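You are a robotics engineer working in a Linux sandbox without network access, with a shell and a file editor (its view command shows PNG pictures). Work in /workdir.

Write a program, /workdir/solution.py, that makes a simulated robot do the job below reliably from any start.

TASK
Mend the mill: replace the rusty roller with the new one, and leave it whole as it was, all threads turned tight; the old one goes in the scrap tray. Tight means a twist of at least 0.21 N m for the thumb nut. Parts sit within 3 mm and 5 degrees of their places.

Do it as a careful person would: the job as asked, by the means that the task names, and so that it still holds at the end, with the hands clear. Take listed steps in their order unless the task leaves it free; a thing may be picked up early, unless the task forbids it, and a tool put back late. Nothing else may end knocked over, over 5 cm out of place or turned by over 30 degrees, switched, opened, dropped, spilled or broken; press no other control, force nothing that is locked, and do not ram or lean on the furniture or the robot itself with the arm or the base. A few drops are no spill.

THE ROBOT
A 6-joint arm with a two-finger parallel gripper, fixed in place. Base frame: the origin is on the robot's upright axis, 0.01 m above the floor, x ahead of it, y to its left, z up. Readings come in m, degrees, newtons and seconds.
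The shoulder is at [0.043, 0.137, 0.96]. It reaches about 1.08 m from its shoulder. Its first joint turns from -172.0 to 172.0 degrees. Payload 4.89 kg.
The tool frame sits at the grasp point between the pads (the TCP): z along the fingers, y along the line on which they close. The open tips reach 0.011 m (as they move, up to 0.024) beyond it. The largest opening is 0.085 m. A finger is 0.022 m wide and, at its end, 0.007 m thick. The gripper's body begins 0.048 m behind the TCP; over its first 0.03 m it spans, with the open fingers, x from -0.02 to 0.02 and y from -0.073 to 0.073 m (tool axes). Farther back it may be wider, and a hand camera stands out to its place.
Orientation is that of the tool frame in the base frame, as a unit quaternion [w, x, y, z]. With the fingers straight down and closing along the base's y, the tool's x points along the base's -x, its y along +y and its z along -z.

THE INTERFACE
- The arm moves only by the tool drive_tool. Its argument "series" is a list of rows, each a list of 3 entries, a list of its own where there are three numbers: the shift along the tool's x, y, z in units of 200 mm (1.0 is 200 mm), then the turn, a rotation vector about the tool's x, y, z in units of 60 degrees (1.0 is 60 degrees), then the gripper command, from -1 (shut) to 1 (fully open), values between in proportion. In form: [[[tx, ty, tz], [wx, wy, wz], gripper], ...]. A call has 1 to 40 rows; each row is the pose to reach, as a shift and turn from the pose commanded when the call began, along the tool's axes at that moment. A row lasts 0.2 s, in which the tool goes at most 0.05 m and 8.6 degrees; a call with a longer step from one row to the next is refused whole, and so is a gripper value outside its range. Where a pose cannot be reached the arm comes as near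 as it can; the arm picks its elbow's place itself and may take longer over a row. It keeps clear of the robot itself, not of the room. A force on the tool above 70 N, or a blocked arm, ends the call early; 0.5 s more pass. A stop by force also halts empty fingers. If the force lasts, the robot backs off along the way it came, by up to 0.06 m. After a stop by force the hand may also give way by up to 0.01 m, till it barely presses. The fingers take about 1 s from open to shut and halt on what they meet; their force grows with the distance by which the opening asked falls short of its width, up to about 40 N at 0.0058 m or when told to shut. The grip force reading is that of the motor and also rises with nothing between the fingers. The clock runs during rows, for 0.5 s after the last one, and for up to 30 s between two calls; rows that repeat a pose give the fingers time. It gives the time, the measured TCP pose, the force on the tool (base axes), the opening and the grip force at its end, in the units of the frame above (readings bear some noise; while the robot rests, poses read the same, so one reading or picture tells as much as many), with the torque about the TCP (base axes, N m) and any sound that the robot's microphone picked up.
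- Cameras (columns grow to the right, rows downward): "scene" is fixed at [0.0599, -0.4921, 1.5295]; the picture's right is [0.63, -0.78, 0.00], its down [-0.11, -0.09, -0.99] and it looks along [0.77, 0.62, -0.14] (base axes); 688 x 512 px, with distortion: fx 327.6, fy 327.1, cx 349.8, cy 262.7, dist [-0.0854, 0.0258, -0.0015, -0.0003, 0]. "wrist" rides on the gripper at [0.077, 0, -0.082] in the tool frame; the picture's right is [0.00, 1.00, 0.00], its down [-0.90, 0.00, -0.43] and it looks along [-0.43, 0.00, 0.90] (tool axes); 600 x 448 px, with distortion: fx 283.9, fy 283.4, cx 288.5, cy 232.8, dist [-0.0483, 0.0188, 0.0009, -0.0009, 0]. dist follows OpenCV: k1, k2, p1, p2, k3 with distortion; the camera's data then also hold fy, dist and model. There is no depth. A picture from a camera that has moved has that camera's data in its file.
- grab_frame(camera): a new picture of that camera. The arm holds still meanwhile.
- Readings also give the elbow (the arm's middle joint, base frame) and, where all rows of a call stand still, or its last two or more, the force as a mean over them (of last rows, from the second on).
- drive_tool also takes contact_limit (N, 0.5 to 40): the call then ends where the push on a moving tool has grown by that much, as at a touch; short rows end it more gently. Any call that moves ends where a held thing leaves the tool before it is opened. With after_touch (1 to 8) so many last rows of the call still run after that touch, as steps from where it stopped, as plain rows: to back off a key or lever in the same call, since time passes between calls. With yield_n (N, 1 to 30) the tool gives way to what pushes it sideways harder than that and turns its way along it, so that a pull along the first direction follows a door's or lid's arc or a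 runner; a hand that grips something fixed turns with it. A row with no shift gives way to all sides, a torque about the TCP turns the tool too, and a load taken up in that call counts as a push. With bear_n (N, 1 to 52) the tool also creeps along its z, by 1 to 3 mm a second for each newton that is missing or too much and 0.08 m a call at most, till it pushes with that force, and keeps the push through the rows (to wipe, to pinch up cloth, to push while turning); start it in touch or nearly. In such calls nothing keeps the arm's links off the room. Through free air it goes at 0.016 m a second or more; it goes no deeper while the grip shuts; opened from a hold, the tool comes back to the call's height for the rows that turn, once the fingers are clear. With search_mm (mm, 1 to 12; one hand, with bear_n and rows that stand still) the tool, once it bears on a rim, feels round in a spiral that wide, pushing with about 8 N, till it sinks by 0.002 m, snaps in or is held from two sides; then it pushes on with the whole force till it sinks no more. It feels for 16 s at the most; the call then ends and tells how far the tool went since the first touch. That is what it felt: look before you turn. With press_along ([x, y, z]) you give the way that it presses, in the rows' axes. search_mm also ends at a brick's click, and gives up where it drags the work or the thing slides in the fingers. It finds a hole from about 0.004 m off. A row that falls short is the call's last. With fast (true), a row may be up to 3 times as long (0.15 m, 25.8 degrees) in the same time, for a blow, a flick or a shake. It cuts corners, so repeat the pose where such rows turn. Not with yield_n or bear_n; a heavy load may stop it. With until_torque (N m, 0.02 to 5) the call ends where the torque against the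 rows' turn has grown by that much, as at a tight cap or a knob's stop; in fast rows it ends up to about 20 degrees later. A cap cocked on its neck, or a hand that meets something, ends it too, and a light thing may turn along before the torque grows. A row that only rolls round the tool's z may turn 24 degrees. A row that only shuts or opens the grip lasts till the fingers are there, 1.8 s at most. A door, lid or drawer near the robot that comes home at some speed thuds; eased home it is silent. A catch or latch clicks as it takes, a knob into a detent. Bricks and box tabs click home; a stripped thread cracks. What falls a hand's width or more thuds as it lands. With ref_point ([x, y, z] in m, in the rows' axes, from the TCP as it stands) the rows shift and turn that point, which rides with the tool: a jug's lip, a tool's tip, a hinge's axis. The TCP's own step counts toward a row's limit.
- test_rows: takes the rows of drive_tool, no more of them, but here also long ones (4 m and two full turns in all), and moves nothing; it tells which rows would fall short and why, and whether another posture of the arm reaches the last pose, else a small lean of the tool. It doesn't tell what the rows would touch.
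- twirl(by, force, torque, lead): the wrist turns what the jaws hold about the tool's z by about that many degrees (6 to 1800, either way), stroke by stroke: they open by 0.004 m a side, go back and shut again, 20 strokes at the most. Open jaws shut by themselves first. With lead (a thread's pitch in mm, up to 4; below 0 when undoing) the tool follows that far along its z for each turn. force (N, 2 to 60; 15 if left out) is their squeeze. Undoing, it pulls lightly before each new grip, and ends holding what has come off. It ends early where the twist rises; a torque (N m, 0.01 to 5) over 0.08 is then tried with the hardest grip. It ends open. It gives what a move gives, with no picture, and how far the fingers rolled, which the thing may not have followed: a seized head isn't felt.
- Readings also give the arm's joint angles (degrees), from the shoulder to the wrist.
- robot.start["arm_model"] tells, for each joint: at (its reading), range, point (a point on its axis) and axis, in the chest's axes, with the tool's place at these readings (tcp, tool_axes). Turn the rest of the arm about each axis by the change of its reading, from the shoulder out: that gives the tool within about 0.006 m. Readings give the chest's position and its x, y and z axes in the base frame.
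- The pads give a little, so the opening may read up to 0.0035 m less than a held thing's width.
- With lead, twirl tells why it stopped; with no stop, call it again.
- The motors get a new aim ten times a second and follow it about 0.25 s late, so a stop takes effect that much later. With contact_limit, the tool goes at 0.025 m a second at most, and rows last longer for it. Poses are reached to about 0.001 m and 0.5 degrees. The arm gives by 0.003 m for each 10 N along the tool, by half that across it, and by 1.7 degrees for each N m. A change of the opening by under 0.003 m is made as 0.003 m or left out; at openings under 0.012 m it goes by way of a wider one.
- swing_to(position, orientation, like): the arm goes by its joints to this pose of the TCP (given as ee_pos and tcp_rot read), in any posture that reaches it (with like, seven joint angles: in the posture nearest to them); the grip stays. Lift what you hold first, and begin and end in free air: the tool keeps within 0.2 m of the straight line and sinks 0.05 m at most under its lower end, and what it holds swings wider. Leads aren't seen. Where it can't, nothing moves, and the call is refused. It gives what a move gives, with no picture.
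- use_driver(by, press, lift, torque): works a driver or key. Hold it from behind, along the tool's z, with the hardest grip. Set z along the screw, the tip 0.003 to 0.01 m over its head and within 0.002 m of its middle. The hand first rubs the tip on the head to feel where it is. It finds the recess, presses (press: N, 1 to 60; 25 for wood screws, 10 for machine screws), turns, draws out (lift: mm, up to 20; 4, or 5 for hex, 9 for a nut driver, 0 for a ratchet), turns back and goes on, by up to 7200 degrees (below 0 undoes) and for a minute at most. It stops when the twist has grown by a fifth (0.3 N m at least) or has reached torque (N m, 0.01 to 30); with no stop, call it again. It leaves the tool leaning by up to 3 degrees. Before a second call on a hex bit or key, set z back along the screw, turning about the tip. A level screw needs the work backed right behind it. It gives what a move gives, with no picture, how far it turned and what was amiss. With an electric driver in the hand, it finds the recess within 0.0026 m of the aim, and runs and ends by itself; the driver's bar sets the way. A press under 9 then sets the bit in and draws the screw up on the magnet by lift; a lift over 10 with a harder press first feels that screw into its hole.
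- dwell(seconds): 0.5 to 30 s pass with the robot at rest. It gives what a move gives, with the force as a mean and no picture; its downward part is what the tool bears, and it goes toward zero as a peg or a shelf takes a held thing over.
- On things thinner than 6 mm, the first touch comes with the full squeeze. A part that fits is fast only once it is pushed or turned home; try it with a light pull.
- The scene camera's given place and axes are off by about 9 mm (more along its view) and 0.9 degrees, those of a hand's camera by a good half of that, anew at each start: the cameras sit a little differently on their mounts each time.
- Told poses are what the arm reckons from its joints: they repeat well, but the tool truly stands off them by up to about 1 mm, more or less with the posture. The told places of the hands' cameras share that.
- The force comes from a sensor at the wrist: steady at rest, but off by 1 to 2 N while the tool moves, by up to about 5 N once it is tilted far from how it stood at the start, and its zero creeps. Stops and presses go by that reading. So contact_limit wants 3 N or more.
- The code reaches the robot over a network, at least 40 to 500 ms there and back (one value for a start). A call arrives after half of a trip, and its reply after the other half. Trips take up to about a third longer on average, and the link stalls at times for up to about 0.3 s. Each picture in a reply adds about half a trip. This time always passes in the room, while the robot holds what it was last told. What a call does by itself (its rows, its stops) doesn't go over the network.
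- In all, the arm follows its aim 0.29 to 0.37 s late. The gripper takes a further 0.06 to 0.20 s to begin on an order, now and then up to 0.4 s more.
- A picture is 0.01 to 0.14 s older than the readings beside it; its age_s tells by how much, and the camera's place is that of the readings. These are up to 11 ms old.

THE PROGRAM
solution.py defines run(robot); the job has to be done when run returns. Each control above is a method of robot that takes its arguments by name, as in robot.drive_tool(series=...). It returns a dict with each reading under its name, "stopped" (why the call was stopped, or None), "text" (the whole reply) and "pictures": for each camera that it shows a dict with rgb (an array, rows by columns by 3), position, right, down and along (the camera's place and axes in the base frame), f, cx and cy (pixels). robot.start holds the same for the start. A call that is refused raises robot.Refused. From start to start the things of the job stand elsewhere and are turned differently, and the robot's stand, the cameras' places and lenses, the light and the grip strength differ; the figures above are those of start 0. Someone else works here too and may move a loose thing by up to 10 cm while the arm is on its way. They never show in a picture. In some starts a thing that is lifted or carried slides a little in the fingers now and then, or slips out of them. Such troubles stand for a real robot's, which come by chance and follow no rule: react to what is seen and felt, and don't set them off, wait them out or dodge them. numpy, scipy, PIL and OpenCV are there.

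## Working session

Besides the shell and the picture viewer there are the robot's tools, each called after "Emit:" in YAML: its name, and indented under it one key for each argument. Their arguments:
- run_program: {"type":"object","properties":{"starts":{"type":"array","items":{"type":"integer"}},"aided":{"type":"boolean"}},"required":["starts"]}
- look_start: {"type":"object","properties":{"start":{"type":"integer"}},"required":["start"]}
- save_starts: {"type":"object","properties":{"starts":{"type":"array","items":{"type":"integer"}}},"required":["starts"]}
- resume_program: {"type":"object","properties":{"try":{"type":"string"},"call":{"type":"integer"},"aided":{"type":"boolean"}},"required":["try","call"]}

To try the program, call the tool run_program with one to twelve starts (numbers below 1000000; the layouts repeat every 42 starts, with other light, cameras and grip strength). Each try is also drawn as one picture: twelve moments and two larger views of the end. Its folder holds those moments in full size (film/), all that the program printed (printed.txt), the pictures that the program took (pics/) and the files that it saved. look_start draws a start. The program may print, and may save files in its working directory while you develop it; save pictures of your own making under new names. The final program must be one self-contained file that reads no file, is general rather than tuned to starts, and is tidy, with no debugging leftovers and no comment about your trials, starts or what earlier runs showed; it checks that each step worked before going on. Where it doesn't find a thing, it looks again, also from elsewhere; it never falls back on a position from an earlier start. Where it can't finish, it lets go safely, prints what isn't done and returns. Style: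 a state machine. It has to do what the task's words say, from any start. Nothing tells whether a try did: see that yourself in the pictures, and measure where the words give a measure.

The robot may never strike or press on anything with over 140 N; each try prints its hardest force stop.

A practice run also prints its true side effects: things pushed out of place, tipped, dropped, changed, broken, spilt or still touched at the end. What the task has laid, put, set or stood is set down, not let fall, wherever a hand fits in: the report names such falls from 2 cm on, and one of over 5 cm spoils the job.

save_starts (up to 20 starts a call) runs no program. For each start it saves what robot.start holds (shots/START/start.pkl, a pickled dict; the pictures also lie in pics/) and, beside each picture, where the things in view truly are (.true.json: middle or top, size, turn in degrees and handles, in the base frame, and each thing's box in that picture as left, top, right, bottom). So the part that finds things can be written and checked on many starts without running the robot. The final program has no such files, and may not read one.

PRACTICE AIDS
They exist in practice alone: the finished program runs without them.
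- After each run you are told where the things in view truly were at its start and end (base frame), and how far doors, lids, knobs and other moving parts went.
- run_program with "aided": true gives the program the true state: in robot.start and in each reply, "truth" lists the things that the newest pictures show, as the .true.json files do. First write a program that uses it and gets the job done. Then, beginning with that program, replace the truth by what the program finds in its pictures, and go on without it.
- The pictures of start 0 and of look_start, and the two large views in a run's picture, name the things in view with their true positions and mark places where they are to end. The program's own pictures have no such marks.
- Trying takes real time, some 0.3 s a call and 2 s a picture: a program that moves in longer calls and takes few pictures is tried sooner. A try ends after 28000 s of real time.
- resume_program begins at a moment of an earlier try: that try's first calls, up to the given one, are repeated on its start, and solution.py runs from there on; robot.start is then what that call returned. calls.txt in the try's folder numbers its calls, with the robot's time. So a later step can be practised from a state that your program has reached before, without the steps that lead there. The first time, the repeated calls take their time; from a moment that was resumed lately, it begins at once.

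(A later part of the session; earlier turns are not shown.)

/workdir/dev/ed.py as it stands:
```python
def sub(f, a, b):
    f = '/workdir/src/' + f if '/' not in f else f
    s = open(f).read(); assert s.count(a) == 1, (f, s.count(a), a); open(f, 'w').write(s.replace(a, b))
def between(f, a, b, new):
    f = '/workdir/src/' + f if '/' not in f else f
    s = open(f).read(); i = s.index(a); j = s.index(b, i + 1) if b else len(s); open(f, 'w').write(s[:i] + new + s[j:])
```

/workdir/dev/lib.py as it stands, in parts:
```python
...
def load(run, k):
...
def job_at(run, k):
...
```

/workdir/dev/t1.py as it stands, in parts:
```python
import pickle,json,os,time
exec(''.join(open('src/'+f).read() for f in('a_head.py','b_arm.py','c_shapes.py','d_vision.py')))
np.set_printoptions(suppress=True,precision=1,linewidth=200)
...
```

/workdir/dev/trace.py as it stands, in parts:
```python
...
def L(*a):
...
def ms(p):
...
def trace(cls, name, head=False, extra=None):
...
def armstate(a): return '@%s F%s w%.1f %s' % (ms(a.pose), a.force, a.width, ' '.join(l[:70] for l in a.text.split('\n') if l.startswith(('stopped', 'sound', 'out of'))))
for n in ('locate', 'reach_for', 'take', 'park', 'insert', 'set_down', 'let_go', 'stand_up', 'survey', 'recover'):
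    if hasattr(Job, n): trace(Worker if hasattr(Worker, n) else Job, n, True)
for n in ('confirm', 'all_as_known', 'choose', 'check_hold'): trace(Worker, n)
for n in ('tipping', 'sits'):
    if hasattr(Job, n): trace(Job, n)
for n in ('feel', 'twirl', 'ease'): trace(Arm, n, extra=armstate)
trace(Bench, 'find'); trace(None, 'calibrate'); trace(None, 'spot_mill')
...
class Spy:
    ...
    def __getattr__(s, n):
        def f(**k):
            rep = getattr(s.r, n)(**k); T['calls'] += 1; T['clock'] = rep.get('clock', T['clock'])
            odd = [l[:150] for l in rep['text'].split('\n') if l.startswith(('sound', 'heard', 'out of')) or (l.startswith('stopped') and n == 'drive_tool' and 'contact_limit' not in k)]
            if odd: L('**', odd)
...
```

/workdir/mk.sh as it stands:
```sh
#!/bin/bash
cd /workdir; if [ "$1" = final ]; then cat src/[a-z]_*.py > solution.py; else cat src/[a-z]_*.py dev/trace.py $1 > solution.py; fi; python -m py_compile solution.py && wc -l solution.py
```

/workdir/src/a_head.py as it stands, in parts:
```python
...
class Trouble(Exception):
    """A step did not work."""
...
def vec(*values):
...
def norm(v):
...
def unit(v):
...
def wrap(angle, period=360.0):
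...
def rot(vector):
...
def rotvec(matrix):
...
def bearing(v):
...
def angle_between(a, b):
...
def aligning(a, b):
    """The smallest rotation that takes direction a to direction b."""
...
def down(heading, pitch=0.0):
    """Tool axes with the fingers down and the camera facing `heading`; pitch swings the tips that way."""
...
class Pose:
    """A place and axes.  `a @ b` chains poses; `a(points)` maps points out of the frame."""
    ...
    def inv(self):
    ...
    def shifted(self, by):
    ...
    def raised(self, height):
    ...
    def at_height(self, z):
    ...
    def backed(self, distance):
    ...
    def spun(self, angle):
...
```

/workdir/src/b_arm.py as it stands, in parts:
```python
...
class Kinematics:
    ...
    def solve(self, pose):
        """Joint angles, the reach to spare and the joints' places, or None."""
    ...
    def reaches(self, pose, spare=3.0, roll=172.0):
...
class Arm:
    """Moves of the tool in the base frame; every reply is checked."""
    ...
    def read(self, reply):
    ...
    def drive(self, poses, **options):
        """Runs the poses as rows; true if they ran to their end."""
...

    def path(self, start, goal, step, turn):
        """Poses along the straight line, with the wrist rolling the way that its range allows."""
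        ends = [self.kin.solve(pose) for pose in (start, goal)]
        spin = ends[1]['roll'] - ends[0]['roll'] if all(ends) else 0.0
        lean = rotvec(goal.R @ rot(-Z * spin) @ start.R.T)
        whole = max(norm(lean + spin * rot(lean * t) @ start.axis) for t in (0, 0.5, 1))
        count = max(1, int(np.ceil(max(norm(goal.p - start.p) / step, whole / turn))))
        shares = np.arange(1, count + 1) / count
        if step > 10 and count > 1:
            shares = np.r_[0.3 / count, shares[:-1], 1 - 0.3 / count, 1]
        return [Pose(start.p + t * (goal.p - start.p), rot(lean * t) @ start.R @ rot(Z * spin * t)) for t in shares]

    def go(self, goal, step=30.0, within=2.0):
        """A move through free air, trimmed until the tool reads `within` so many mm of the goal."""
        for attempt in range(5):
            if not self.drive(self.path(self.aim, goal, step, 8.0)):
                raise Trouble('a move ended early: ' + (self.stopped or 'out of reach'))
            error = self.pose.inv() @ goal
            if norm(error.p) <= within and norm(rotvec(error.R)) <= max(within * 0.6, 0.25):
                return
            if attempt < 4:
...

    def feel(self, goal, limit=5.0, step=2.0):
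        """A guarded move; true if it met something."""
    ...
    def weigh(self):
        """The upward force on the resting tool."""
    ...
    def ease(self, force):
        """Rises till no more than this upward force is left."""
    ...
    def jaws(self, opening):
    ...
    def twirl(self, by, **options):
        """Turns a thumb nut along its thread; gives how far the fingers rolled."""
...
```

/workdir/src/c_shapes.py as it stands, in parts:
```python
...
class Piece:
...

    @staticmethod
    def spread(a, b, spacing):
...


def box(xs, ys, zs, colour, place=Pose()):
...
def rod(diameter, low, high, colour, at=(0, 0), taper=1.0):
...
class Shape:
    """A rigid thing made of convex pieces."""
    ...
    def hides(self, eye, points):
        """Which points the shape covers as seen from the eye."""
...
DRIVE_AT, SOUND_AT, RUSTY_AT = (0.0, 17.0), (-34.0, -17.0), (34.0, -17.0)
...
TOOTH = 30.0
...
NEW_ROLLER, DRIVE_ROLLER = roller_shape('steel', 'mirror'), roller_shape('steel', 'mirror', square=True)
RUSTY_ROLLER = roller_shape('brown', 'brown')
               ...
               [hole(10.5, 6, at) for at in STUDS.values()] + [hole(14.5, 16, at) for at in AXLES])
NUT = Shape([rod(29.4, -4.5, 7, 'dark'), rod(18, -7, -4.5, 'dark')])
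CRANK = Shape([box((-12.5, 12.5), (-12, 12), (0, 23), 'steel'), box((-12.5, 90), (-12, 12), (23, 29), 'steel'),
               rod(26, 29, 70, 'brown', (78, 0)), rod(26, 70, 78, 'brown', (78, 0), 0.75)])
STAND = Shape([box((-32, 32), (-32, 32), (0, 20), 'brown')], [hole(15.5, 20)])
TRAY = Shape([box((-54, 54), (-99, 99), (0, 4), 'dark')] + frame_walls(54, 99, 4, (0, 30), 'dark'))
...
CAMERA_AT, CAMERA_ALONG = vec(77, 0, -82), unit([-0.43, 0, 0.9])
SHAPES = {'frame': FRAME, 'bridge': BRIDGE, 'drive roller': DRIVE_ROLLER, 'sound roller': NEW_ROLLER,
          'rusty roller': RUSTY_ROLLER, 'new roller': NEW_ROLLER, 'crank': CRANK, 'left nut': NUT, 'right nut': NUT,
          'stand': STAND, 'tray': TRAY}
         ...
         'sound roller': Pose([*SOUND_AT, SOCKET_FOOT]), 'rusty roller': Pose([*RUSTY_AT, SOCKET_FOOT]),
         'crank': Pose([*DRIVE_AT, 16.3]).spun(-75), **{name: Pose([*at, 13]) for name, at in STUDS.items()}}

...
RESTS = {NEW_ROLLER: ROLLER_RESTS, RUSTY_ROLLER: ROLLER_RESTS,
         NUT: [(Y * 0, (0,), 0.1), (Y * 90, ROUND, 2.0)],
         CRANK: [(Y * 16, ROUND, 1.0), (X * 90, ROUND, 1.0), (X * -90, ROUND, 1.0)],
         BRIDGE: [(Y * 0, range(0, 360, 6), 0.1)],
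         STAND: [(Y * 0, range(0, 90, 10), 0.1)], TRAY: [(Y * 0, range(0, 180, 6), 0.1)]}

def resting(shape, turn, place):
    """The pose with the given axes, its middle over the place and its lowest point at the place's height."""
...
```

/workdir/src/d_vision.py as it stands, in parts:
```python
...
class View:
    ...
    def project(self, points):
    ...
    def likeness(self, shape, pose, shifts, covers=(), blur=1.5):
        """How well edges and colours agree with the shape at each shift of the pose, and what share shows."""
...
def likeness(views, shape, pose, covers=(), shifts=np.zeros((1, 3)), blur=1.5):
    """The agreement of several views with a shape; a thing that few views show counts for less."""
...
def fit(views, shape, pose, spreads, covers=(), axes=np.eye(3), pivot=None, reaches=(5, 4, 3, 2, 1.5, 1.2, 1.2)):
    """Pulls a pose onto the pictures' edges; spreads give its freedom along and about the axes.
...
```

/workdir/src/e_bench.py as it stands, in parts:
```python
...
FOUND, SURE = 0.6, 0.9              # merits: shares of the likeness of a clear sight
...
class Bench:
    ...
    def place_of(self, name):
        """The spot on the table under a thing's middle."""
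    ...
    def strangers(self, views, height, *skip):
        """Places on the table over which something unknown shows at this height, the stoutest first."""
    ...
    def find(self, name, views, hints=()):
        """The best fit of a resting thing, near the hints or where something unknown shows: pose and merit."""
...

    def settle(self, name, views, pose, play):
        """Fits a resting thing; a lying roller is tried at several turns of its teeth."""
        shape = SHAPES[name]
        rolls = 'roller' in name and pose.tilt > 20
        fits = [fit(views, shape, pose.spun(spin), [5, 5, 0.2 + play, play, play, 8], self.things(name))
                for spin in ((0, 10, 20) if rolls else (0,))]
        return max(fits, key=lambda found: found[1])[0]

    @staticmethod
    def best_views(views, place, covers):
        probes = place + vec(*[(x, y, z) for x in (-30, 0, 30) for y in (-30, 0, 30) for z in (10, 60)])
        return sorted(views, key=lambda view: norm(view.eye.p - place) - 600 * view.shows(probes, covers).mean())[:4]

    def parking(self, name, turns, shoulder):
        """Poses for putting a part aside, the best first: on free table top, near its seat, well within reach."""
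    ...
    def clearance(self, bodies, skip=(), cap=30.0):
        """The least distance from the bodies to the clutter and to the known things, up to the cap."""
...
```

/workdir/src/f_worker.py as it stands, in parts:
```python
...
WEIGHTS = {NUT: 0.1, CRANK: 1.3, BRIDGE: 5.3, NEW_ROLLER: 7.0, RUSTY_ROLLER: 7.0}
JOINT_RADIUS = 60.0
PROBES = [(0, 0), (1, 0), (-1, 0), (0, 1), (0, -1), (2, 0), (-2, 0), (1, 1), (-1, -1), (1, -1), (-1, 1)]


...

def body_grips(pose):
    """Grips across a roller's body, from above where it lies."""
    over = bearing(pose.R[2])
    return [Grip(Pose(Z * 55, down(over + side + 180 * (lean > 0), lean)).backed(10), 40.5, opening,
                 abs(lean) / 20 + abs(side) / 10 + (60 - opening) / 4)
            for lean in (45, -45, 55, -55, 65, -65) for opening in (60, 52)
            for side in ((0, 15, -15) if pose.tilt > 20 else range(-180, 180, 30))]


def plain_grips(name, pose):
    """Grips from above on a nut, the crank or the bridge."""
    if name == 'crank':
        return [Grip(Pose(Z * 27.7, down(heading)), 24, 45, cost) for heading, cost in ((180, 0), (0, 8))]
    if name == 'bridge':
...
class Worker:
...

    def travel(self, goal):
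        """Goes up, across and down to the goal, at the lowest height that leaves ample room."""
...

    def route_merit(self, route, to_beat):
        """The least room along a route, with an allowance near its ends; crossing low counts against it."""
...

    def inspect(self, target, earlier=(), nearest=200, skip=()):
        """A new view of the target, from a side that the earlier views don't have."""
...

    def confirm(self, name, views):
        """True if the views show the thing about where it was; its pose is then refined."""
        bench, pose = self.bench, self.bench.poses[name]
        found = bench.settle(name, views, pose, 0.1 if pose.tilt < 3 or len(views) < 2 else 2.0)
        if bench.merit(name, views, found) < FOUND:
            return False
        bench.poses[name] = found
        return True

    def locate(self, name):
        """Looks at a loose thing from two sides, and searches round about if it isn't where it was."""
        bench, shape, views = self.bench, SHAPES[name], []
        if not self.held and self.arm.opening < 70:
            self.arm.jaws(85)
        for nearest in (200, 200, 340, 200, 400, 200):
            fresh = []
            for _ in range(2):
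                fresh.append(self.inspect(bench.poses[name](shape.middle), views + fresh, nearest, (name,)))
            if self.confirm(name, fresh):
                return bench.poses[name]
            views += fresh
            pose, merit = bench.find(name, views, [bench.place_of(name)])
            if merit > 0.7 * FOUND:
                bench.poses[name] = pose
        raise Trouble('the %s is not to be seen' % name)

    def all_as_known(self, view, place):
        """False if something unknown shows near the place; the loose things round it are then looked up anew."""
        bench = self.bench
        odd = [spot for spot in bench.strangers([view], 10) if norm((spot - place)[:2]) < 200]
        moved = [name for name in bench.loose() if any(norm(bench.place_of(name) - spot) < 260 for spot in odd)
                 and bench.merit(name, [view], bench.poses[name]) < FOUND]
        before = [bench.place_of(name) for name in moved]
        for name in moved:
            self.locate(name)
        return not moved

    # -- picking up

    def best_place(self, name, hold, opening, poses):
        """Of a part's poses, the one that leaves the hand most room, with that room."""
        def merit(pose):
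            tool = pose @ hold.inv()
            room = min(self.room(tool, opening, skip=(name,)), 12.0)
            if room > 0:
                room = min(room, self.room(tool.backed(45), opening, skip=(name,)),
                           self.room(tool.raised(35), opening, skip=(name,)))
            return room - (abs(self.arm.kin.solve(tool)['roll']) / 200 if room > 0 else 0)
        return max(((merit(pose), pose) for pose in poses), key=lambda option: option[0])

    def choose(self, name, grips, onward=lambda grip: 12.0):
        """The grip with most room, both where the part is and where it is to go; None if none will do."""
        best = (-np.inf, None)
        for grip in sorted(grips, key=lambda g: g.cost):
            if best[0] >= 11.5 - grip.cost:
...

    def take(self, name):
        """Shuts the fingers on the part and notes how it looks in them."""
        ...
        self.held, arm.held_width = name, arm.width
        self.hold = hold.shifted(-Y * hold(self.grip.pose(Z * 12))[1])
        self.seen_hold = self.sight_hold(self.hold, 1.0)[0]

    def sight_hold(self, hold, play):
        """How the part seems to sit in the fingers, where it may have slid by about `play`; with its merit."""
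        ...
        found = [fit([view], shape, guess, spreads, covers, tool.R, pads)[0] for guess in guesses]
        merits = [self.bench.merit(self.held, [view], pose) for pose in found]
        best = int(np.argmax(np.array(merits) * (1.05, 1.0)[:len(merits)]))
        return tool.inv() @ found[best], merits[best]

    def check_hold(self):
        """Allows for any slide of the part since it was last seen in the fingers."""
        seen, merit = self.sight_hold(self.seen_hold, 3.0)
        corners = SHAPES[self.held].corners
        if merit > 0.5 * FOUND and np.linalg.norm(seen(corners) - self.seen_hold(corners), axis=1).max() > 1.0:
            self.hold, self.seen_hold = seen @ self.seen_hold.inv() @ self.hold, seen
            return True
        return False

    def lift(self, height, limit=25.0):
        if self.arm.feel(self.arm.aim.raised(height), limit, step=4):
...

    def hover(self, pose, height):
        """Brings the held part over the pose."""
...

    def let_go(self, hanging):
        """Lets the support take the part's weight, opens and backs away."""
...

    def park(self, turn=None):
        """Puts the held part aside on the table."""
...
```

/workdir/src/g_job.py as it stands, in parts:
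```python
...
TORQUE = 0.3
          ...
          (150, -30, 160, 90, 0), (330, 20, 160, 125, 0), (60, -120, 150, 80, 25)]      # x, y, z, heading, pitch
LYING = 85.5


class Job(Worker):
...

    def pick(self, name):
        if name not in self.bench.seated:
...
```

View /tmp/o.png

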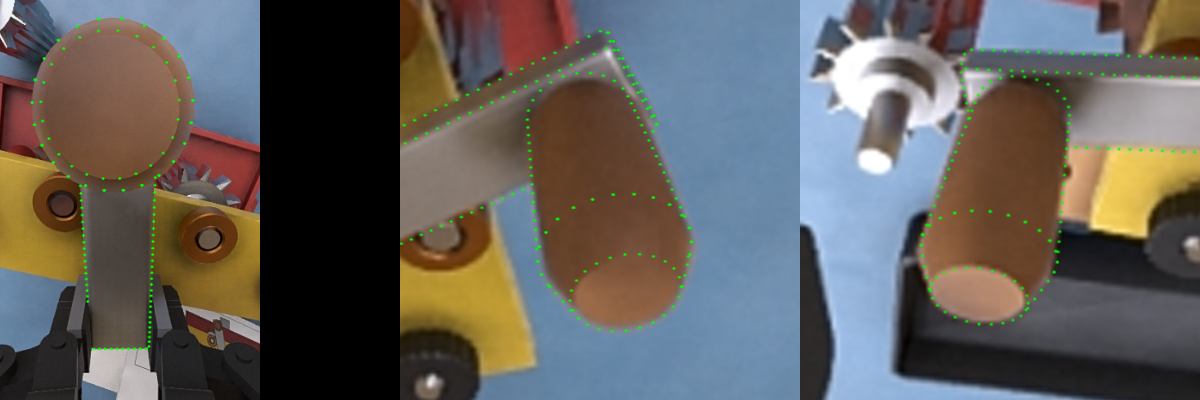

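```bash
cd /workdir && python - <<'EOF'
exec(open('dev/ed.py').read())
between('c_shapes.py', "NUT = Shape", "STAND = Shape", '''NUT = Shape([rod(29.4, -2, 7, 'dark'), rod(18, -7, -2, 'dark')])
CRANK = Shape([box((-12, 12), (-12, 12), (0, 23), 'steel'), box((-12, 89.5), (-12, 12), (23, 29), 'steel'),
               rod(20.8, 29, 68, 'brown', (77, 0), 1.3), rod(27, 68, 78, 'brown', (77, 0), 0.69)])
''')
sub('c_shapes.py', "'crank': Pose([*DRIVE_AT, 16.3]).spun(-75), **", "'crank': Pose([*DRIVE_AT, 16.9], rot(Z * -75) @ rot(Y * 2.6)),\n         **")
between('b_arm.py', "    def path(self", "    def go(self", '''    def path(self, start, goal, step, turn):
        """Poses along the straight line, with the wrist rolling the way that its range allows.

        A change that is mostly a turn about the vertical is made about the vertical, so that what is held stays upright.
        """
        ends = [self.kin.solve(pose) for pose in (start, goal)]
        roll, swing = (ends[1][joint] - ends[0][joint] if all(ends) else 0.0 for joint in ('roll', 'swing'))
        quaternion = Rotation.from_matrix(goal.R @ start.R.T).as_quat()
        spin = Z * (swing - roll + wrap(2 * np.degrees(np.arctan2(*quaternion[2:])) - swing + roll))
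        if norm(rotvec(goal.R @ (rot(spin) @ start.R).T)) > 20:
            spin = start.axis * roll
        lean = rotvec(goal.R @ (rot(spin) @ start.R).T)
        whole = max(norm(lean + rot(lean * t) @ spin) for t in (0, 0.5, 1))
        count = max(1, int(np.ceil(max(norm(goal.p - start.p) / step, whole / turn))))
        shares = np.arange(1, count + 1) / count
        if step > 10 and count > 1:
            shares = np.r_[0.3 / count, shares[:-1], 1 - 0.3 / count, 1]
        return [Pose(start.p + t * (goal.p - start.p), rot(lean * t) @ rot(spin * t) @ start.R) for t in shares]

''')
between('e_bench.py', "    def settle(self", "    @staticmethod", '''    def settle(self, name, views, pose, play):
        """Fits a resting thing; a lying roller is tried at several turns of its teeth."""
        shape = SHAPES[name]
        if pose.tilt < 4:
            pose = pose.turned(rotvec(aligning(pose.axis, Z)), pose(shape.middle))
        height = pose(shape.corners)[:, 2].min() - self.floor
        if height < 3:
            pose = pose.raised(-height)
        rolls = 'roller' in name and pose.tilt > 20
        fits = [fit(views, shape, pose.spun(spin), [5, 5, play / 2 + (height > 3) / 2, play, play, 8], self.things(name))
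                for spin in ((0, 10, -10) if rolls else (0,))]
        return max(fits, key=lambda found: found[1])[0]

''')
s = open('src/c_shapes.py').read(); a = s.index('ROUND = '); b = s.index('def resting')
open('src/c_shapes.py','w').write(s[:a] + s[a:b].replace('0.1)', '0.0)') + s[b:])
between('f_worker.py', "def body_grips", "def plain_grips", '''def body_grips(pose):
    """Grips across a roller's body at its centre of weight, from above where it lies."""
    over = bearing(pose.R[2] if pose.tilt > 20 else -pose.p @ pose.R)
    sides = {0: 0, 15: 2, -15: 2} if pose.tilt > 20 else {side: abs(side) / 60 for side in range(-120, 121, 20)}
    return [Grip(Pose(Z * 55, down(over + side + 180 * (lean > 0), lean)).backed(11), 40.5, opening,
                 cost + (abs(lean) - 55) / 10 + (60 - opening) / 4)
            for lean in (55, -55, 65, -65) for opening in (60, 52) for side, cost in sides.items()]


''')
sub('f_worker.py', "Grip(Pose(Z * 27.7, down(heading)), 24", "Grip(Pose(Z * 27.5, down(heading)), 24")
between('f_worker.py', "    def inspect(self", "    def confirm(self", '''    def sight_lines(self, target):
        """Tool axes for looking, each with the direction in which the target is to lie; a held part only turns."""
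        if not self.held:
            return [(down(heading, max(0, slant - 16)), down(heading, slant)[:, 2])
                    for slant in (8, 28, 45) for heading in bearing(target) + np.arange(-135, 136, 45)]
        turned = [rot(Z * angle) @ self.arm.aim.R for angle in range(0, 360, 45)]
        return [(axes, min((axes @ unit([up, side, 1]) for up in (0, -0.4)), key=lambda sight: sight[2]))
                for axes in turned for side in (-0.5, 0.5)]

    def inspect(self, target, earlier=(), nearest=200, skip=()):
        """A new view of the target, from a side that the earlier views don't have."""
        probes = target + vec(*[(x, y, 0) for x in (-25, 0, 25) for y in (-25, 0, 25)])
        things, skyline, options = self.bench.things(*skip), self.bench.skyline(), []
        for axes, sight in self.sight_lines(target):
            tools = [Pose(target - d * sight - axes @ CAMERA_AT, axes) for d in range(nearest, 520, 40)]
            tool = next((t for t in tools if self.lowest(t) > skyline and self.arm.kin.reaches(t, 15, 160)
                         and self.room(t, self.arm.width, self.load(t)) > 20), None)
            if tool is not None:
                eye = tool(CAMERA_AT)
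                hidden = np.any([s.hides(p.inv()(eye), p.inv()(probes)) for s, p in things + self.load(tool)], 0)
                novelty = min([angle_between(sight, target - view.eye.p) for view in earlier] + [32])
                options.append((2 * novelty - 100 * hidden.mean() - 0.1 * norm(target - eye)
                                - 0.3 * angle_between(sight, -Z) - 0.05 * norm(rotvec(axes @ self.arm.aim.R.T)), tool))
        for _, tool in sorted(options, key=lambda option: -option[0])[:6]:
            if self.route_to(tool):
                self.travel(tool)
                return self.see()
        raise Trouble('there is no place to look from')

    def two_views(self, name, target, earlier=(), nearest=200):
        if not self.held and self.arm.opening < 70 and self.room(self.arm.aim, 85) > 8:
            self.arm.jaws(85)
        first = self.inspect(target, earlier, nearest, (name,))
        return [first, self.inspect(target, [*earlier, first], nearest, (name,))]

''')
between('f_worker.py', "    def travel(self", "    def route_merit(self", '''    def route_to(self, goal):
        """The way up, across and down to the goal, at the lowest height that leaves ample room; None if there is none."""
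        start, best = self.arm.aim, (1.0, None)
        low = max(start.p[2], goal.p[2])
        for height in np.arange(low, max(low + 1, self.bench.mill.p[2] + 270), 25):
            route = [start, self.within_reach(start.at_height(height)), self.within_reach(goal.at_height(height)), goal]
            merit = self.route_merit(route, best[0])
            if merit > best[0]:
                best = (merit, route)
            if merit >= 22:
                break
        return best[1]

    def travel(self, goal):
        route = self.route_to(goal)
        if route is None:
            raise Trouble('there is no free way for the arm')
        for pose, step in zip(route[1:], (20, 30, 15)):
            change = self.arm.aim.inv() @ pose
            if norm(change.p) > 0.5 or norm(rotvec(change.R)) > 0.3:
                self.arm.go(pose, step)

''')
between('f_worker.py', "    def confirm(self", "    # -- picking up", '''    def confirm(self, name, views):
        """True if the views show the thing about where it was; its pose is then refined."""
        bench, pose = self.bench, self.bench.poses[name]
        found = bench.settle(name, views, pose, 2.0 * (pose.tilt > 4))
        if bench.merit(name, views, found) < FOUND:
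            return False
        bench.poses[name] = found
        return True

    def unmoved(self, name, view):
        """True if the one view shows the thing just where it was."""
        bench, pose = self.bench, self.bench.poses[name]
        found = bench.settle(name, [view], pose, 0.0)
        return norm((found.p - pose.p)[:2]) < 3 and bench.merit(name, [view], found) > 0.7 * FOUND

    def locate(self, name):
        """Looks at a loose thing from two sides, and searches round about if it isn't where it was."""
        bench, views = self.bench, []
        for nearest in (200, 200, 340, 200, 400, 200):
            fresh = self.two_views(name, bench.poses[name](SHAPES[name].middle), views, nearest)
            if self.confirm(name, fresh):
                return bench.poses[name]
            views += fresh
            pose, merit = bench.find(name, views, [bench.place_of(name)])
            if merit > 0.7 * FOUND:
                bench.poses[name] = pose
        raise Trouble('the %s is not to be seen' % name)

    def all_as_known(self, view, place):
        """False if something unknown shows near the place; the loose things round it are then looked up anew."""
        bench = self.bench
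        odd = [spot for spot in bench.strangers([view], 10) if norm((spot - place)[:2]) < 200]
        moved = [name for name in bench.loose() if any(norm(bench.place_of(name) - spot) < 260 for spot in odd)
                 and not self.unmoved(name, view)]
        shifts = [norm(bench.poses[name].p - self.locate(name).p) for name in moved]
        return max(shifts, default=0.0) < 4

''')
between('f_worker.py', "    def best_place(self", "    def choose(self", '''    def best_place(self, name, hold, opening, poses):
        """The room for the hand and the pose: the first of a part's poses with ample room, else the one with most."""
        best = (-99.0, None)
        for pose in poses:
            tool, room = pose @ hold.inv(), AMPLE
            for check in (tool, tool.backed(45), tool.raised(35)):
                if room > max(best[0], 0):
                    room = min(room, self.room(check, opening, skip=(name,)))
            if room > best[0] and self.arm.kin.reaches(tool, roll=165):
                best = (room, pose)
            if best[0] >= AMPLE:
                break
        return best

''')
between('f_worker.py', "    def choose(self", "    def take(self", '''    def choose(self, name, grips, places=None):
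        """The grip with most room, both where the part is and at one of its `places(hold)`; None if none will do."""
        best, onward = (-np.inf, None), {}
        for grip in sorted(grips, key=lambda g: g.cost):
            if best[0] >= AMPLE - grip.cost:
                break
            hold = grip.pose.inv()
            room = self.best_place(name, hold, grip.opening, [self.bench.poses[name]])[0]
            if places and room > 1 and room - grip.cost > best[0]:
                room = min(room, self.best_place(name, hold, grip.opening, places(hold))[0])
            if room > 1 and room - grip.cost > best[0]:
                best = (room - grip.cost, grip)
        return best[1]

    def reach_for(self, name, grips, places=None):
        """Brings the open fingers round a part, with the best of its `grips(pose)`."""
        arm, bench = self.arm, self.bench
        loose = name not in bench.seated
        for attempt in range(5):
            if loose:
                self.locate(name)
            grip = self.choose(name, grips(bench.poses[name]), places)
            if grip is None:
                raise Trouble('the hand has no room at the ' + name)
            tool = bench.poses[name] @ grip.pose
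            if self.room(arm.aim, grip.opening) < 15:
                arm.go(self.within_reach(arm.aim.raised(20)), 10)
            arm.jaws(grip.opening)
            if not self.approach(tool.backed(45), tool.p) or loose and not self.unmoved(name, self.see()):
                continue
            arm.go(tool.backed(36), 8, within=0.5)
            if not arm.feel(tool, step=4):
                arm.go(tool, within=0.5)
                self.grip = grip
                return
            arm.go(arm.pose.backed(norm(tool.backed(45).p - arm.pose.p)), 8)
        raise Trouble('the fingers do not get round the ' + name)

    def approach(self, tool, place):
        """Travels to the pose.  If that is down among the loose things, it first looks; false if these have moved."""
        depth = self.bench.skyline() - self.lowest(tool)
        if depth > 0:
            self.travel(self.within_reach(tool.raised(depth + 3)))
            if not self.all_as_known(self.see(), place):
                return False
        self.travel(tool)
        return True

''')
between('f_worker.py', "    def sight_hold(self", "    def lift(self", '''    def sight_hold(self, hold, slid):
        """How the part seems to sit in the fingers, near `hold` or, if it may have `slid`, farther off."""
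        view, tool, shape = self.see(), self.arm.pose, SHAPES[self.held]
        view.riders = view.riders[:1]
        pads, covers = tool(Z * 12), self.bench.things()
        guesses = [(tool @ hold, 0.5)]
        if slid:
            shifts = vec(*[(x, 0, z) for x in range(-10, 11) for z in range(-6, 15)]) @ tool.R.T
            tilted = [(tool @ hold).turned(tool.R[:, 1] * tilt, pads) for tilt in range(-21, 22, 3)]
            scores = np.array([likeness([view], shape, pose, covers, shifts, 2.0) for pose in tilted])
            guesses += [(tilted[k].shifted(shifts[scores[k].argmax()]), 3.0) for k in np.argsort(-scores.max(1))[:3]]
            guesses.append((tool @ hold, 3.0))
        found = [fit([view], shape, guess, [play, 0.7, play, 0.3, play, play if 'roller' in self.held else 0.5],
                     covers, tool.R, pads, (8, 6, 4, 3, 2, 1.5, 1.5))[0] for guess, play in guesses]
        merits = np.array([self.bench.merit(self.held, [view], pose) for pose in found])
        moves = [np.linalg.norm(view.project(pose(shape.cloud)) - view.project(tool(hold(shape.cloud))), axis=1).mean()
                 for pose in found]
        best = int(np.argmax(merits - 0.02 * np.array([norm(pose.p - found[0].p) for pose in found])))
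        if slid and (moves[best] < 1.5 or merits[best] < 0.5 * FOUND):
            return hold, merits[best]
        return tool.inv() @ found[best], merits[best]

    def check_hold(self):
        """Allows for any slide of the part since it was last seen in the fingers."""
        seen = self.sight_hold(self.seen_hold, True)[0]
        self.hold, self.seen_hold = seen @ self.seen_hold.inv() @ self.hold, seen

''')
sub('f_worker.py', "self.sight_hold(self.hold, 1.0)[0]", "self.sight_hold(self.hold, False)[0]")
sub('f_worker.py', "JOINT_RADIUS = 60.0\n", "JOINT_RADIUS = 60.0\nAMPLE = 12.0                                                # room round the hand at a grip\n")
between('f_worker.py', "    def hover(self", "    def let_go(self", '''    def carry(self, places, height):
        """Brings the held part to this height over the best of its `places(hold)`, and gives that place."""
        for attempt in range(4):
            room, pose = self.best_place(self.held, self.hold, self.grip.opening, places(self.hold))
            if room < 0:
                break
            if self.approach(self.tool_for(pose.raised(height + 12)), pose.p):
                self.check_hold()
                self.arm.go(self.tool_for(pose.raised(height)), 6, within=0.4)
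                return pose
        raise Trouble('there is no free place for the ' + self.held)

''')
between('f_worker.py', "    def park(self", None, '''    def table_places(self, name, yaw=0.0):
        turns = [rot(Z * (yaw + side)) @ rot(RESTS[SHAPES[name]][0][0]) for side in (0, 45, -45, 90, -90)]
        return self.bench.parking(name, turns, self.arm.kin.origin)[:150]

    def park(self):
        """Puts the held part aside on the table."""
        yaw = (self.arm.pose @ self.hold).yaw
        self.set_down(self.carry(lambda hold: self.table_places(self.held, yaw), 14))

    def insert(self, seat, entry, pace=0.0, twist=0.0, slack=2.5):
        """Lowers the held part from `entry` onto the seat, and gives the upward force while it still hung free.

        Where it catches, it is tried `pace` aside and `twist` turned; with no pace, it feels round in a spiral.
        """
        arm, height = self.arm, entry + 3
        hanging = arm.weigh()
        for count, (ahead, aside) in enumerate(PROBES if pace else PROBES[:4]):
            if count % 3 == 1:
                self.check_hold()
            side = unit(arm.pose.R[:, 1] * (1, 1, 0))
            goal = self.tool_for(seat.spun(twist * (0, 1, -1)[count % 3]))
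            goal = goal.shifted(pace * (ahead * np.cross(side, Z) + aside * side))
            arm.go(goal.raised(height), 6, within=0.4)
            touched = arm.feel(goal.raised(-slack - 4), limit=3.5, step=1.2)
            if touched and not pace and arm.pose.p[2] - goal.p[2] > slack:
                arm.drive([arm.aim] * 10, bear_n=6, search_mm=5, press_along=(-arm.aim.R[2]).tolist())
            height = arm.pose.p[2] - goal.p[2]
            if touched and abs(height) < slack:
                return hanging
            height = height + 3 if height > 0 else entry + 3
            arm.go(arm.pose.at_height(goal.p[2] + height), 6)
        arm.go(self.tool_for(seat.raised(entry + 15)), 6)
        raise Trouble('the %s does not go onto its seat' % self.held)
''')
between('g_job.py', "    def pick(self", None, '''    # -- crank, nuts and bridge

    def pick(self, name, height):
        self.reach_for(name, lambda pose: plain_grips(name, pose))
        self.take(name)
        self.lift(height)

    def take_off(self, name, height):
        """Lifts a part off the mill and puts it aside."""
        if self.bench.poses[name](SHAPES[name].corners)[:, 2].min() > self.bench.floor + 6:
            self.pick(name, height)
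            self.park()

    def undo_nut(self, name):
        arm, bench = self.arm, self.bench
        if name not in bench.seated:
            return self.take_off(name, 20)
        self.reach_for(name, lambda pose: plain_grips(name, pose))
        for _ in range(8):
            arm.twirl(-1800)
            if 'stopped' in arm.text:
                break
        if 'come off' not in arm.text:
            raise Trouble('the %s does not come off' % name)
        bench.poses[name] = arm.pose @ self.grip.pose.inv()
        self.take(name)
        self.lift(15)
        self.park()

    def fit_nut(self, name):
        arm, bench = self.arm, self.bench
        self.pick(name, 20)
        start = bench.seat(name).raised(THREAD)
        ahead = bearing(start.p) - bearing(-self.tool_for(start).R[:, 0])
        start = self.carry(lambda hold: [start.spun(ahead + side) for side in (0, 45, -45, 90, -90)], 12)
        arm.ease(self.insert(start, 9, slack=4) + 2)
        bench.poses[name], self.held = bench.seat(name), None
        bench.seated.add(name)
        for _ in range(8):
            arm.twirl(1800, torque=TORQUE)
            if 'stopped' in arm.text:
                break
        tight = 'rose to the torque' in arm.text
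        arm.jaws(45)
        arm.go(arm.pose.raised(45), 8)
        if not (tight and self.sits(name)):
            raise Trouble('the %s does not go tight on the bridge' % name)

    def put_on(self, name, entry, **search):
        self.pick(name, 20)
        seat = self.bench.seat(name)
        seat = self.carry(lambda hold: [Pose(seat.p).spun(seat.yaw)], entry + 5)
        self.let_go(self.insert(seat, entry, **search))
        if not self.sits(name):
            raise Trouble('the %s does not sit in its place' % name)

    def sits(self, name):
        """Looks whether a part is in its place on the mill."""
        bench, shape = self.bench, SHAPES[name]
        seat = bench.seat(name)
        views = self.two_views(name, seat(Z * shape.high[2] * 0.7), nearest=160)
        pose = fit(views, shape, seat, [3, 3, 3, 3, 3, 5], bench.things(name))[0]
        error = seat.inv() @ pose
        if (bench.merit(name, views, pose) > FOUND and norm(error.p) < 2.5 and error.tilt < 4.5
                and (shape is NUT or abs(error.yaw) < (12 if shape is NEW_ROLLER else 4.5))):
            bench.poses[name] = seat
            bench.seated.add(name)
            return True
        return False

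    # -- the rollers

    def aside(self):
        """The level direction in which the roller to be changed comes clear of the other two."""
        return self.bench.mill.R @ unit([*np.subtract(RUSTY_AT, DRIVE_AT), 0] - 10 * Y)

    def standing_places(self, name):
        """Upright poses for a roller: in the stand if that is free, else on the table."""
        bench = self.bench
        spots = [Pose(bench.poses['stand'](Z * 7))] if 'stand' in bench.poses else []
        spots = [spot for spot in spots if bench.clearance([(SHAPES[name], spot)], (name, 'stand')) > 8]
        return spots + self.table_places(name)[:1]

    def stand_down(self, places):
        """Stands the held roller on its lower pin."""
        pose = self.carry(places, 18)
        if pose.p[2] > self.bench.floor + 4:
            self.let_go(self.insert(pose, 13, pace=2.0, slack=5))
        else:
            self.set_down(pose)

    def tray_places(self, hold):
        """Poses of the rusty roller lying on the tray's floor, with the hand above it."""
        tray, places = self.bench.poses['tray'], []
        for slant, along in ((0, 0), (0, 18), (0, -18), (15, 0), (-15, 0), (15, 18), (-15, 18), (15, -18), (-15, -18)):
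            for way in (90, -90):
                turn = rot(Z * (tray.yaw + way + slant)) @ rot(Y * LYING) @ rot(-Z * bearing(hold.inv().axis))
                places.append(resting(RUSTY_ROLLER, turn, tray([0, along, 4])))
        return places

    def mill_places(self, hold):
        seat = self.bench.seat('new roller')
        return [seat.spun(angle) for angle in np.arange(0, 360, TOOTH)]

    def spots_for(self, name, grips, places):
        """The standing places from which the roller can be taken on with one of `grips(pose)`, at all turns."""
        was, spots = self.bench.poses[name], []
        for spot in self.standing_places(name):
            self.bench.poses[name] = spot
            if self.choose(name, grips(spot), places):
                spots += [spot.spun(angle) for angle in range(0, 360, 20)]
        self.bench.poses[name] = was
        return spots

    def draw_rusty_roller(self):
        arm, name = self.arm, 'rusty roller'
        if name not in self.bench.seated:
            return
        spots = self.spots_for(name, body_grips, self.tray_places)
        self.reach_for(name, lambda pose: journal_grips((0, 15, -15)))
        self.take(name)
        self.lift(19)
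        arm.go(arm.aim.shifted(6 * self.aside() + 2 * Z), 3)
        arm.go(arm.aim.raised(14), 5)
        arm.go(arm.aim.shifted(20 * self.aside()), 5)
        self.stand_down(lambda hold: spots)

    def scrap_rusty_roller(self):
        name = 'rusty roller'
        self.locate('tray')
        self.reach_for(name, body_grips, self.tray_places)
        self.take(name)
        self.lift(25)
        self.set_down(self.carry(self.tray_places, 30))
        if not self.scrapped():
            raise Trouble('the rusty roller does not lie in the tray')

    def scrapped(self):
        corners = self.locate('tray').inv()(self.locate('rusty roller')(RUSTY_ROLLER.corners))
        return bool((abs(corners) < TRAY.high + 40 * Z).all())

    def stand_new_roller(self):
        """A new roller that lies or leans is taken by its body and stood up, to free its journal for the fingers."""
        name = 'new roller'
        if self.locate(name).tilt < 10 and self.choose(name, leaning_grips(None), self.mill_places):
            return
        spots = self.spots_for(name, leaning_grips, self.mill_places)
        self.reach_for(name, body_grips, lambda hold: spots)
        self.take(name)
        self.lift(25)
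        self.stand_down(lambda hold: spots)

    def fit_new_roller(self):
        arm, name = self.arm, 'new roller'
        self.stand_new_roller()
        self.reach_for(name, leaning_grips, self.mill_places)
        self.take(name)
        self.lift(25)
        seat = self.best_place(name, self.hold, self.grip.opening, self.mill_places(self.hold))[1]
        self.carry(lambda hold: [seat.shifted(26 * self.aside() + 20 * Z)], 13)
        arm.go(self.tool_for(seat.shifted(5 * self.aside()).raised(33)), 5)
        arm.go(self.tool_for(seat.shifted(5 * self.aside()).raised(19)), 5)
        self.let_go(self.insert(seat, 16, pace=1.5, twist=5, slack=4))
        if not self.sits(name):
            raise Trouble('the new roller does not stand in its socket')

    def withdraw(self):
        self.travel(self.within_reach(self.bench.mill @ Pose([0, -100, 220], down(90))))


# Each state: what is done in it, and the state that follows.
STATES = {
    'find the mill': (Job.find_mill, 'gauge the mill'),
    'gauge the mill': (Job.gauge_mill, 'find the loose things'),
    'find the loose things': (Job.find_things, 'take off the crank'),
    'take off the crank': (lambda job: job.take_off('crank', 30), 'undo the left nut'),
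    'undo the left nut': (lambda job: job.undo_nut('left nut'), 'undo the right nut'),
    'undo the right nut': (lambda job: job.undo_nut('right nut'), 'take off the bridge'),
    'take off the bridge': (lambda job: job.take_off('bridge', 50), 'draw the rusty roller'),
    'draw the rusty roller': (Job.draw_rusty_roller, 'scrap the rusty roller'),
    'scrap the rusty roller': (Job.scrap_rusty_roller, 'fit the new roller'),
    'fit the new roller': (Job.fit_new_roller, 'put on the bridge'),
    'put on the bridge': (lambda job: job.put_on('bridge', 44, pace=1.0), 'tighten the left nut'),
    'tighten the left nut': (lambda job: job.fit_nut('left nut'), 'tighten the right nut'),
    'tighten the right nut': (lambda job: job.fit_nut('right nut'), 'put on the crank'),
    'put on the crank': (lambda job: job.put_on('crank', 22, twist=4), 'withdraw'),
    'withdraw': (Job.withdraw, None),
}
TRIES = 3


def run(robot):
    job, state, troubles = Job(robot), 'find the mill', 0
    while state:
        step, following = STATES[state]
        step(job)
        state = following
''')
sub('g_job.py', "LYING = 85.5\n", "LYING = 85.5                        # a roller's tilt when it lies on its gear and its body\nTHREAD = 7.5                        # how far over its seat a nut's thread begins\n")
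sub('f_worker.py', "def body_grips", '''def leaning_grips(pose):
    return journal_grips((0, 15, -15, 25, -25, 35, -35, 45))


def body_grips''')
s = open('dev/trace.py').read()
s = s.replace("'confirm', 'all_as_known', 'choose', 'check_hold'", "'unmoved', 'all_as_known', 'choose'").replace("('tipping', 'sits')", "('sits', 'spots_for', 'scrapped')").replace("'locate', 'reach_for', 'take', 'park', 'insert', 'set_down', 'let_go', 'stand_up', 'survey', 'recover'", "'insert', 'recover'")
s = s.replace("for n in ('feel', 'twirl', 'ease'): trace(Arm, n, extra=armstate)", '''trace(Arm, 'twirl', extra=armstate)
_feel = Arm.feel
def feel_(self, goal, *a, **k):
    r = _feel(self, goal, *a, **k)
    if r: L('touch', ms(self.pose), 'short %.1f' % norm(self.pose.p - goal.p), 'F', self.force)
    return r
Arm.feel = feel_
def staged(name, f):
    def g(job):
        L('==', name)
        try: return f(job)
        except Exception as e: L('!!', repr(e)); raise
    return g
for n in STATES: STATES[n] = (staged(n, STATES[n][0]),) + STATES[n][1:]''').replace("l.startswith(('sound', 'heard', 'out of'))", "l.startswith(('sound', 'heard', 'out of', 'the tool went'))").replace("l[:150]", "l[:90]")
open('dev/trace.py','w').write(s)
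EOF
./mk.sh; cat > /tmp/t.py <<'EOF'
exec(open('/workdir/dev/lib.py').read())
for k0, ks in ((16,(17,18)), (19,(20,21)), (22,(23,24)), (25,(27,)), (30,(31,)), (35,(36,)), (50,(51,52,53)), (58,(59,60,61))):
    j, v = job_at('019_start1', k0); j.see = lambda: v
    if k0==16: j.hold = v.tool.inv() @ j.bench.seat('crank')
    h = j.hold; pt = h.inv()(Z*12); s, m = j.sight_hold(h, False); print(j.held, s(pt)-h(pt), rotvec(s.R@h.R.T), round(m,2), end=' => ')
    for k in ks:
        j, v = job_at('019_start1', k); j.see = lambda: v; t=time.time(); r, m = j.sight_hold(s, True); print((r(pt)-s(pt)).round(1), rotvec(r.R@s.R.T)[1].round(1), round(m,2), end=' | ')
    print(round(time.time()-t,1))
EOF
python /tmp/t.py
```

```text
1656 solution.py
crank [-0.06 -0.25 -0.25] [-0.03 -0.06  0.27] 0.86 => [0. 0. 0.] 0.0 0.91 | [0.5 0.2 0. ] 0.0 0.83 | 0.2
left nut [-0.44  0.04  0.02] [ 0.02 -0.07 -0.07] 0.33 => [ 0.9 -0.2  3. ] -23.8 0.48 | [0. 0. 0.] 0.0 0.42 | 0.1
right nut [ 0.86 -0.07  1.21] [ 0.03  0.08 -0.02] 0.44 => [0. 0. 0.] 0.0 0.59 | [ 1.5 -0.1  2.4] -22.2 0.63 | 0.1
bridge [-0.09 -0.36 -0.12] [-0.13  0.12  0.11] 0.97 => [0. 0. 0.] 0.0 0.93 | 0.2
rusty roller [-1.07  0.09 -0.8 ] [ 0.32 -0.22  0.08] 1.12 => [0. 0. 0.] 0.0 0.33 | 0.2
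new roller [-0.02 -0.5  -0.02] [ 0.01 -0.35  0.03] 0.82 => [0. 0. 0.] 0.0 1.12 | 0.3
left nut [-0.11 -0.42 -0.28] [-0.01 -0.21  0.01] 0.5 => [0.9 0.3 2.4] -24.7 0.67 | [0. 0. 0.] 0.0 0.56 | [ 1.1 -0.2  2.4] -23.7 0.63 | 0.2
right nut [0.32 0.04 0.53] [-0.02 -0.07 -0.05] 0.54 => [ 1.8 -0.2  2.6] -23.5 0.57 | [ 1.1 -0.6  2.4] -23.2 0.54 | [ 1.  -0.3  3.1] -25.1 0.61 | 0.2
```

```bash
cd /workdir && python - <<'EOF'
exec(open('dev/ed.py').read())
between('f_worker.py', "        merits = np.array([self.bench.merit(self.held", "    def check_hold", '''        merits = [self.bench.merit(self.held, [view], pose) for pose in found]
        slides = [tool.inv() @ pose @ hold.inv() for pose in found]
        best = int(np.argmax([merit - 0.02 * norm(slide(PADS) - PADS) - 0.01 * norm(rotvec(slide.R))
                              for merit, slide in zip(merits, slides)]))
        before, after = tool(hold(shape.cloud)), found[best](shape.cloud)
        plain = np.linalg.norm(view.project(after) - view.project(before), axis=1).mean() > 1.5
        if slid and not (plain and np.linalg.norm(after - before, axis=1).max() > 1 and merits[best] > 0.5 * FOUND):
            return hold, merits[best]
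        return slides[best] @ hold, merits[best]

''')
sub('f_worker.py', "pads, covers = tool(Z * 12)", "pads, covers = tool(PADS)")
sub('f_worker.py', "hold(self.grip.pose(Z * 12))", "hold(self.grip.pose(PADS))")
sub('f_worker.py', "JOINT_RADIUS = 60.0\n", "JOINT_RADIUS = 60.0\nPADS = Z * 12                                               # where the pads bear, in the tool frame\n")
EOF
./mk.sh; python /tmp/t.py | cut -c1-150
cat > lg <<'EOF'
#!/bin/bash
# lg RUN [grep-pattern]: compact log
for d in /workdir/runs/$1; do echo "# $(basename $d)"; grep -E "${2:-.}" $d/log.txt | sed -E -e 's/ +/ /g' -e 's/\[ /[/g' -e 's/ \]/]/g' -e 's/^ ?([0-9]+) [0-9]+s /\1 /' | cut -c1-${W:-130}; done
EOF
chmod +x lg
```

```text
1659 solution.py
crank [-0.06 -0.25 -0.25] [-0.03 -0.06  0.27] 0.86 => [0. 0. 0.] 0.0 0.91 | [0. 0. 0.] 0.0 0.83 | 0.2
left nut [-0.44  0.04  0.02] [ 0.02 -0.07 -0.07] 0.33 => [0. 0. 0.] 0.0 0.4 | [0. 0. 0.] 0.0 0.42 | 0.2
right nut [ 0.86 -0.07  1.21] [ 0.03  0.08 -0.02] 0.44 => [0. 0. 0.] 0.0 0.57 | [0. 0. 0.] 0.0 0.51 | 0.2
bridge [-0.09 -0.36 -0.12] [-0.13  0.12  0.11] 0.97 => [0. 0. 0.] 0.0 0.93 | 0.3
rusty roller [-1.07  0.09 -0.8 ] [ 0.32 -0.22  0.08] 1.12 => [ 5.3  0.1 -0.4] -27.5 1.21 | 0.3
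new roller [-0.02 -0.5  -0.02] [ 0.01 -0.35  0.03] 0.82 => [0. 0. 0.] 0.0 1.12 | 0.3
left nut [-0.11 -0.42 -0.28] [-0.01 -0.21  0.01] 0.5 => [0. 0. 0.] 0.0 0.57 | [0. 0. 0.] 0.0 0.54 | [0. 0. 0.] 0.0 0.55 | 0.2
right nut [0.32 0.04 0.53] [-0.02 -0.07 -0.05] 0.54 => [0. 0. 0.] 0.0 0.47 | [0. 0. 0.] 0.0 0.44 | [0. 0. 0.] 0.0 0.49 | 0.2
```

Emit:
run_program:
  starts: [1,24]

```text
start 1: the program ran to its end; ended at 1557 s after 506 calls; force stops 0; side effects: none; picture: runs/022_start1/film.png
truly, at the start (base frame, m): drive roller middle [0.08, 0.74, 0.836], turned 18.0 degrees; roller middle [0.047, 0.704, 0.825], turned 3.0 degrees; roller middle [0.183, 0.634, 0.81], turned -136.0 degrees; bridge plate middle [0.08, 0.723, 0.877], turned 3.0 degrees; bronze bush middle [0.047, 0.704, 0.882], turned 3.0 degrees; bronze bush middle [0.115, 0.708, 0.882], turned 3.0 degrees; mill crank middle [0.092, 0.701, 0.931], turned -72.0 degrees; thumb nut middle [-0.008, 0.719, 0.89], turned 3.0 degrees; thumb nut middle [0.168, 0.727, 0.89], turned 3.0 degrees; rusty roller middle [0.115, 0.708, 0.825], turned 3.0 degrees; scrap tray top [0.422, 0.75, 0.746], turned 5.0 degrees
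truly, at the end (base frame, m): drive roller middle [0.08, 0.74, 0.836], turned 18.0 degrees; roller middle [0.047, 0.704, 0.825], turned 3.0 degrees; roller middle [0.115, 0.708, 0.825], turned -27.0 degrees; bridge plate middle [0.08, 0.723, 0.877], turned 3.0 degrees; bronze bush middle [0.079, 0.74, 0.882], turned 3.0 degrees; bronze bush middle [0.047, 0.705, 0.882], turned 3.0 degrees; bronze bush middle [0.115, 0.708, 0.882], turned 3.0 degrees; mill crank middle [0.092, 0.701, 0.931], turned -72.0 degrees; thumb nut middle [-0.008, 0.719, 0.89], turned 166.0 degrees; thumb nut middle [0.168, 0.727, 0.89], turned 155.0 degrees; rusty roller middle [0.419, 0.734, 0.77], turned -175.0 degrees; scrap tray top [0.422, 0.75, 0.746], turned 5.0 degrees

start 24: the program ran to its end; ended at 1649 s after 556 calls; force stops 0; side effects: none; picture: runs/022_start24/film.png
truly, at the start (base frame, m): drive roller middle [0.535, 0.511, 0.835], turned -27.0 degrees; roller middle [0.487, 0.508, 0.824], turned -42.0 degrees; roller middle [0.586, 0.345, 0.766], turned -77.0 degrees; bridge plate middle [0.524, 0.498, 0.876], turned -42.0 degrees; bronze bush middle [0.487, 0.508, 0.881], turned -42.0 degrees; bronze bush middle [0.538, 0.463, 0.881], turned -42.0 degrees; mill crank middle [0.517, 0.474, 0.93], turned -117.0 degrees; thumb nut middle [0.459, 0.557, 0.889], turned -42.0 degrees; thumb nut middle [0.589, 0.439, 0.889], turned -42.0 degrees; rusty roller middle [0.538, 0.463, 0.824], turned -42.0 degrees; scrap tray top [0.773, 0.206, 0.745], turned -18.0 degrees
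truly, at the end (base frame, m): drive roller middle [0.535, 0.511, 0.835], turned -27.0 degrees; roller middle [0.487, 0.508, 0.824], turned -42.0 degrees; roller middle [0.538, 0.463, 0.824], turned 108.0 degrees; bridge plate middle [0.524, 0.498, 0.876], turned -42.0 degrees; bronze bush middle [0.535, 0.511, 0.881], turned -42.0 degrees; bronze bush middle [0.487, 0.508, 0.881], turned -42.0 degrees; bronze bush middle [0.538, 0.463, 0.881], turned -42.0 degrees; mill crank middle [0.517, 0.474, 0.93], turned -117.0 degrees; thumb nut middle [0.459, 0.557, 0.889], turned -116.0 degrees; thumb nut middle [0.589, 0.439, 0.889], turned 168.0 degrees; rusty roller middle [0.777, 0.208, 0.77], turned 164.0 degrees; scrap tray top [0.773, 0.206, 0.745], turned -18.0 degrees
```

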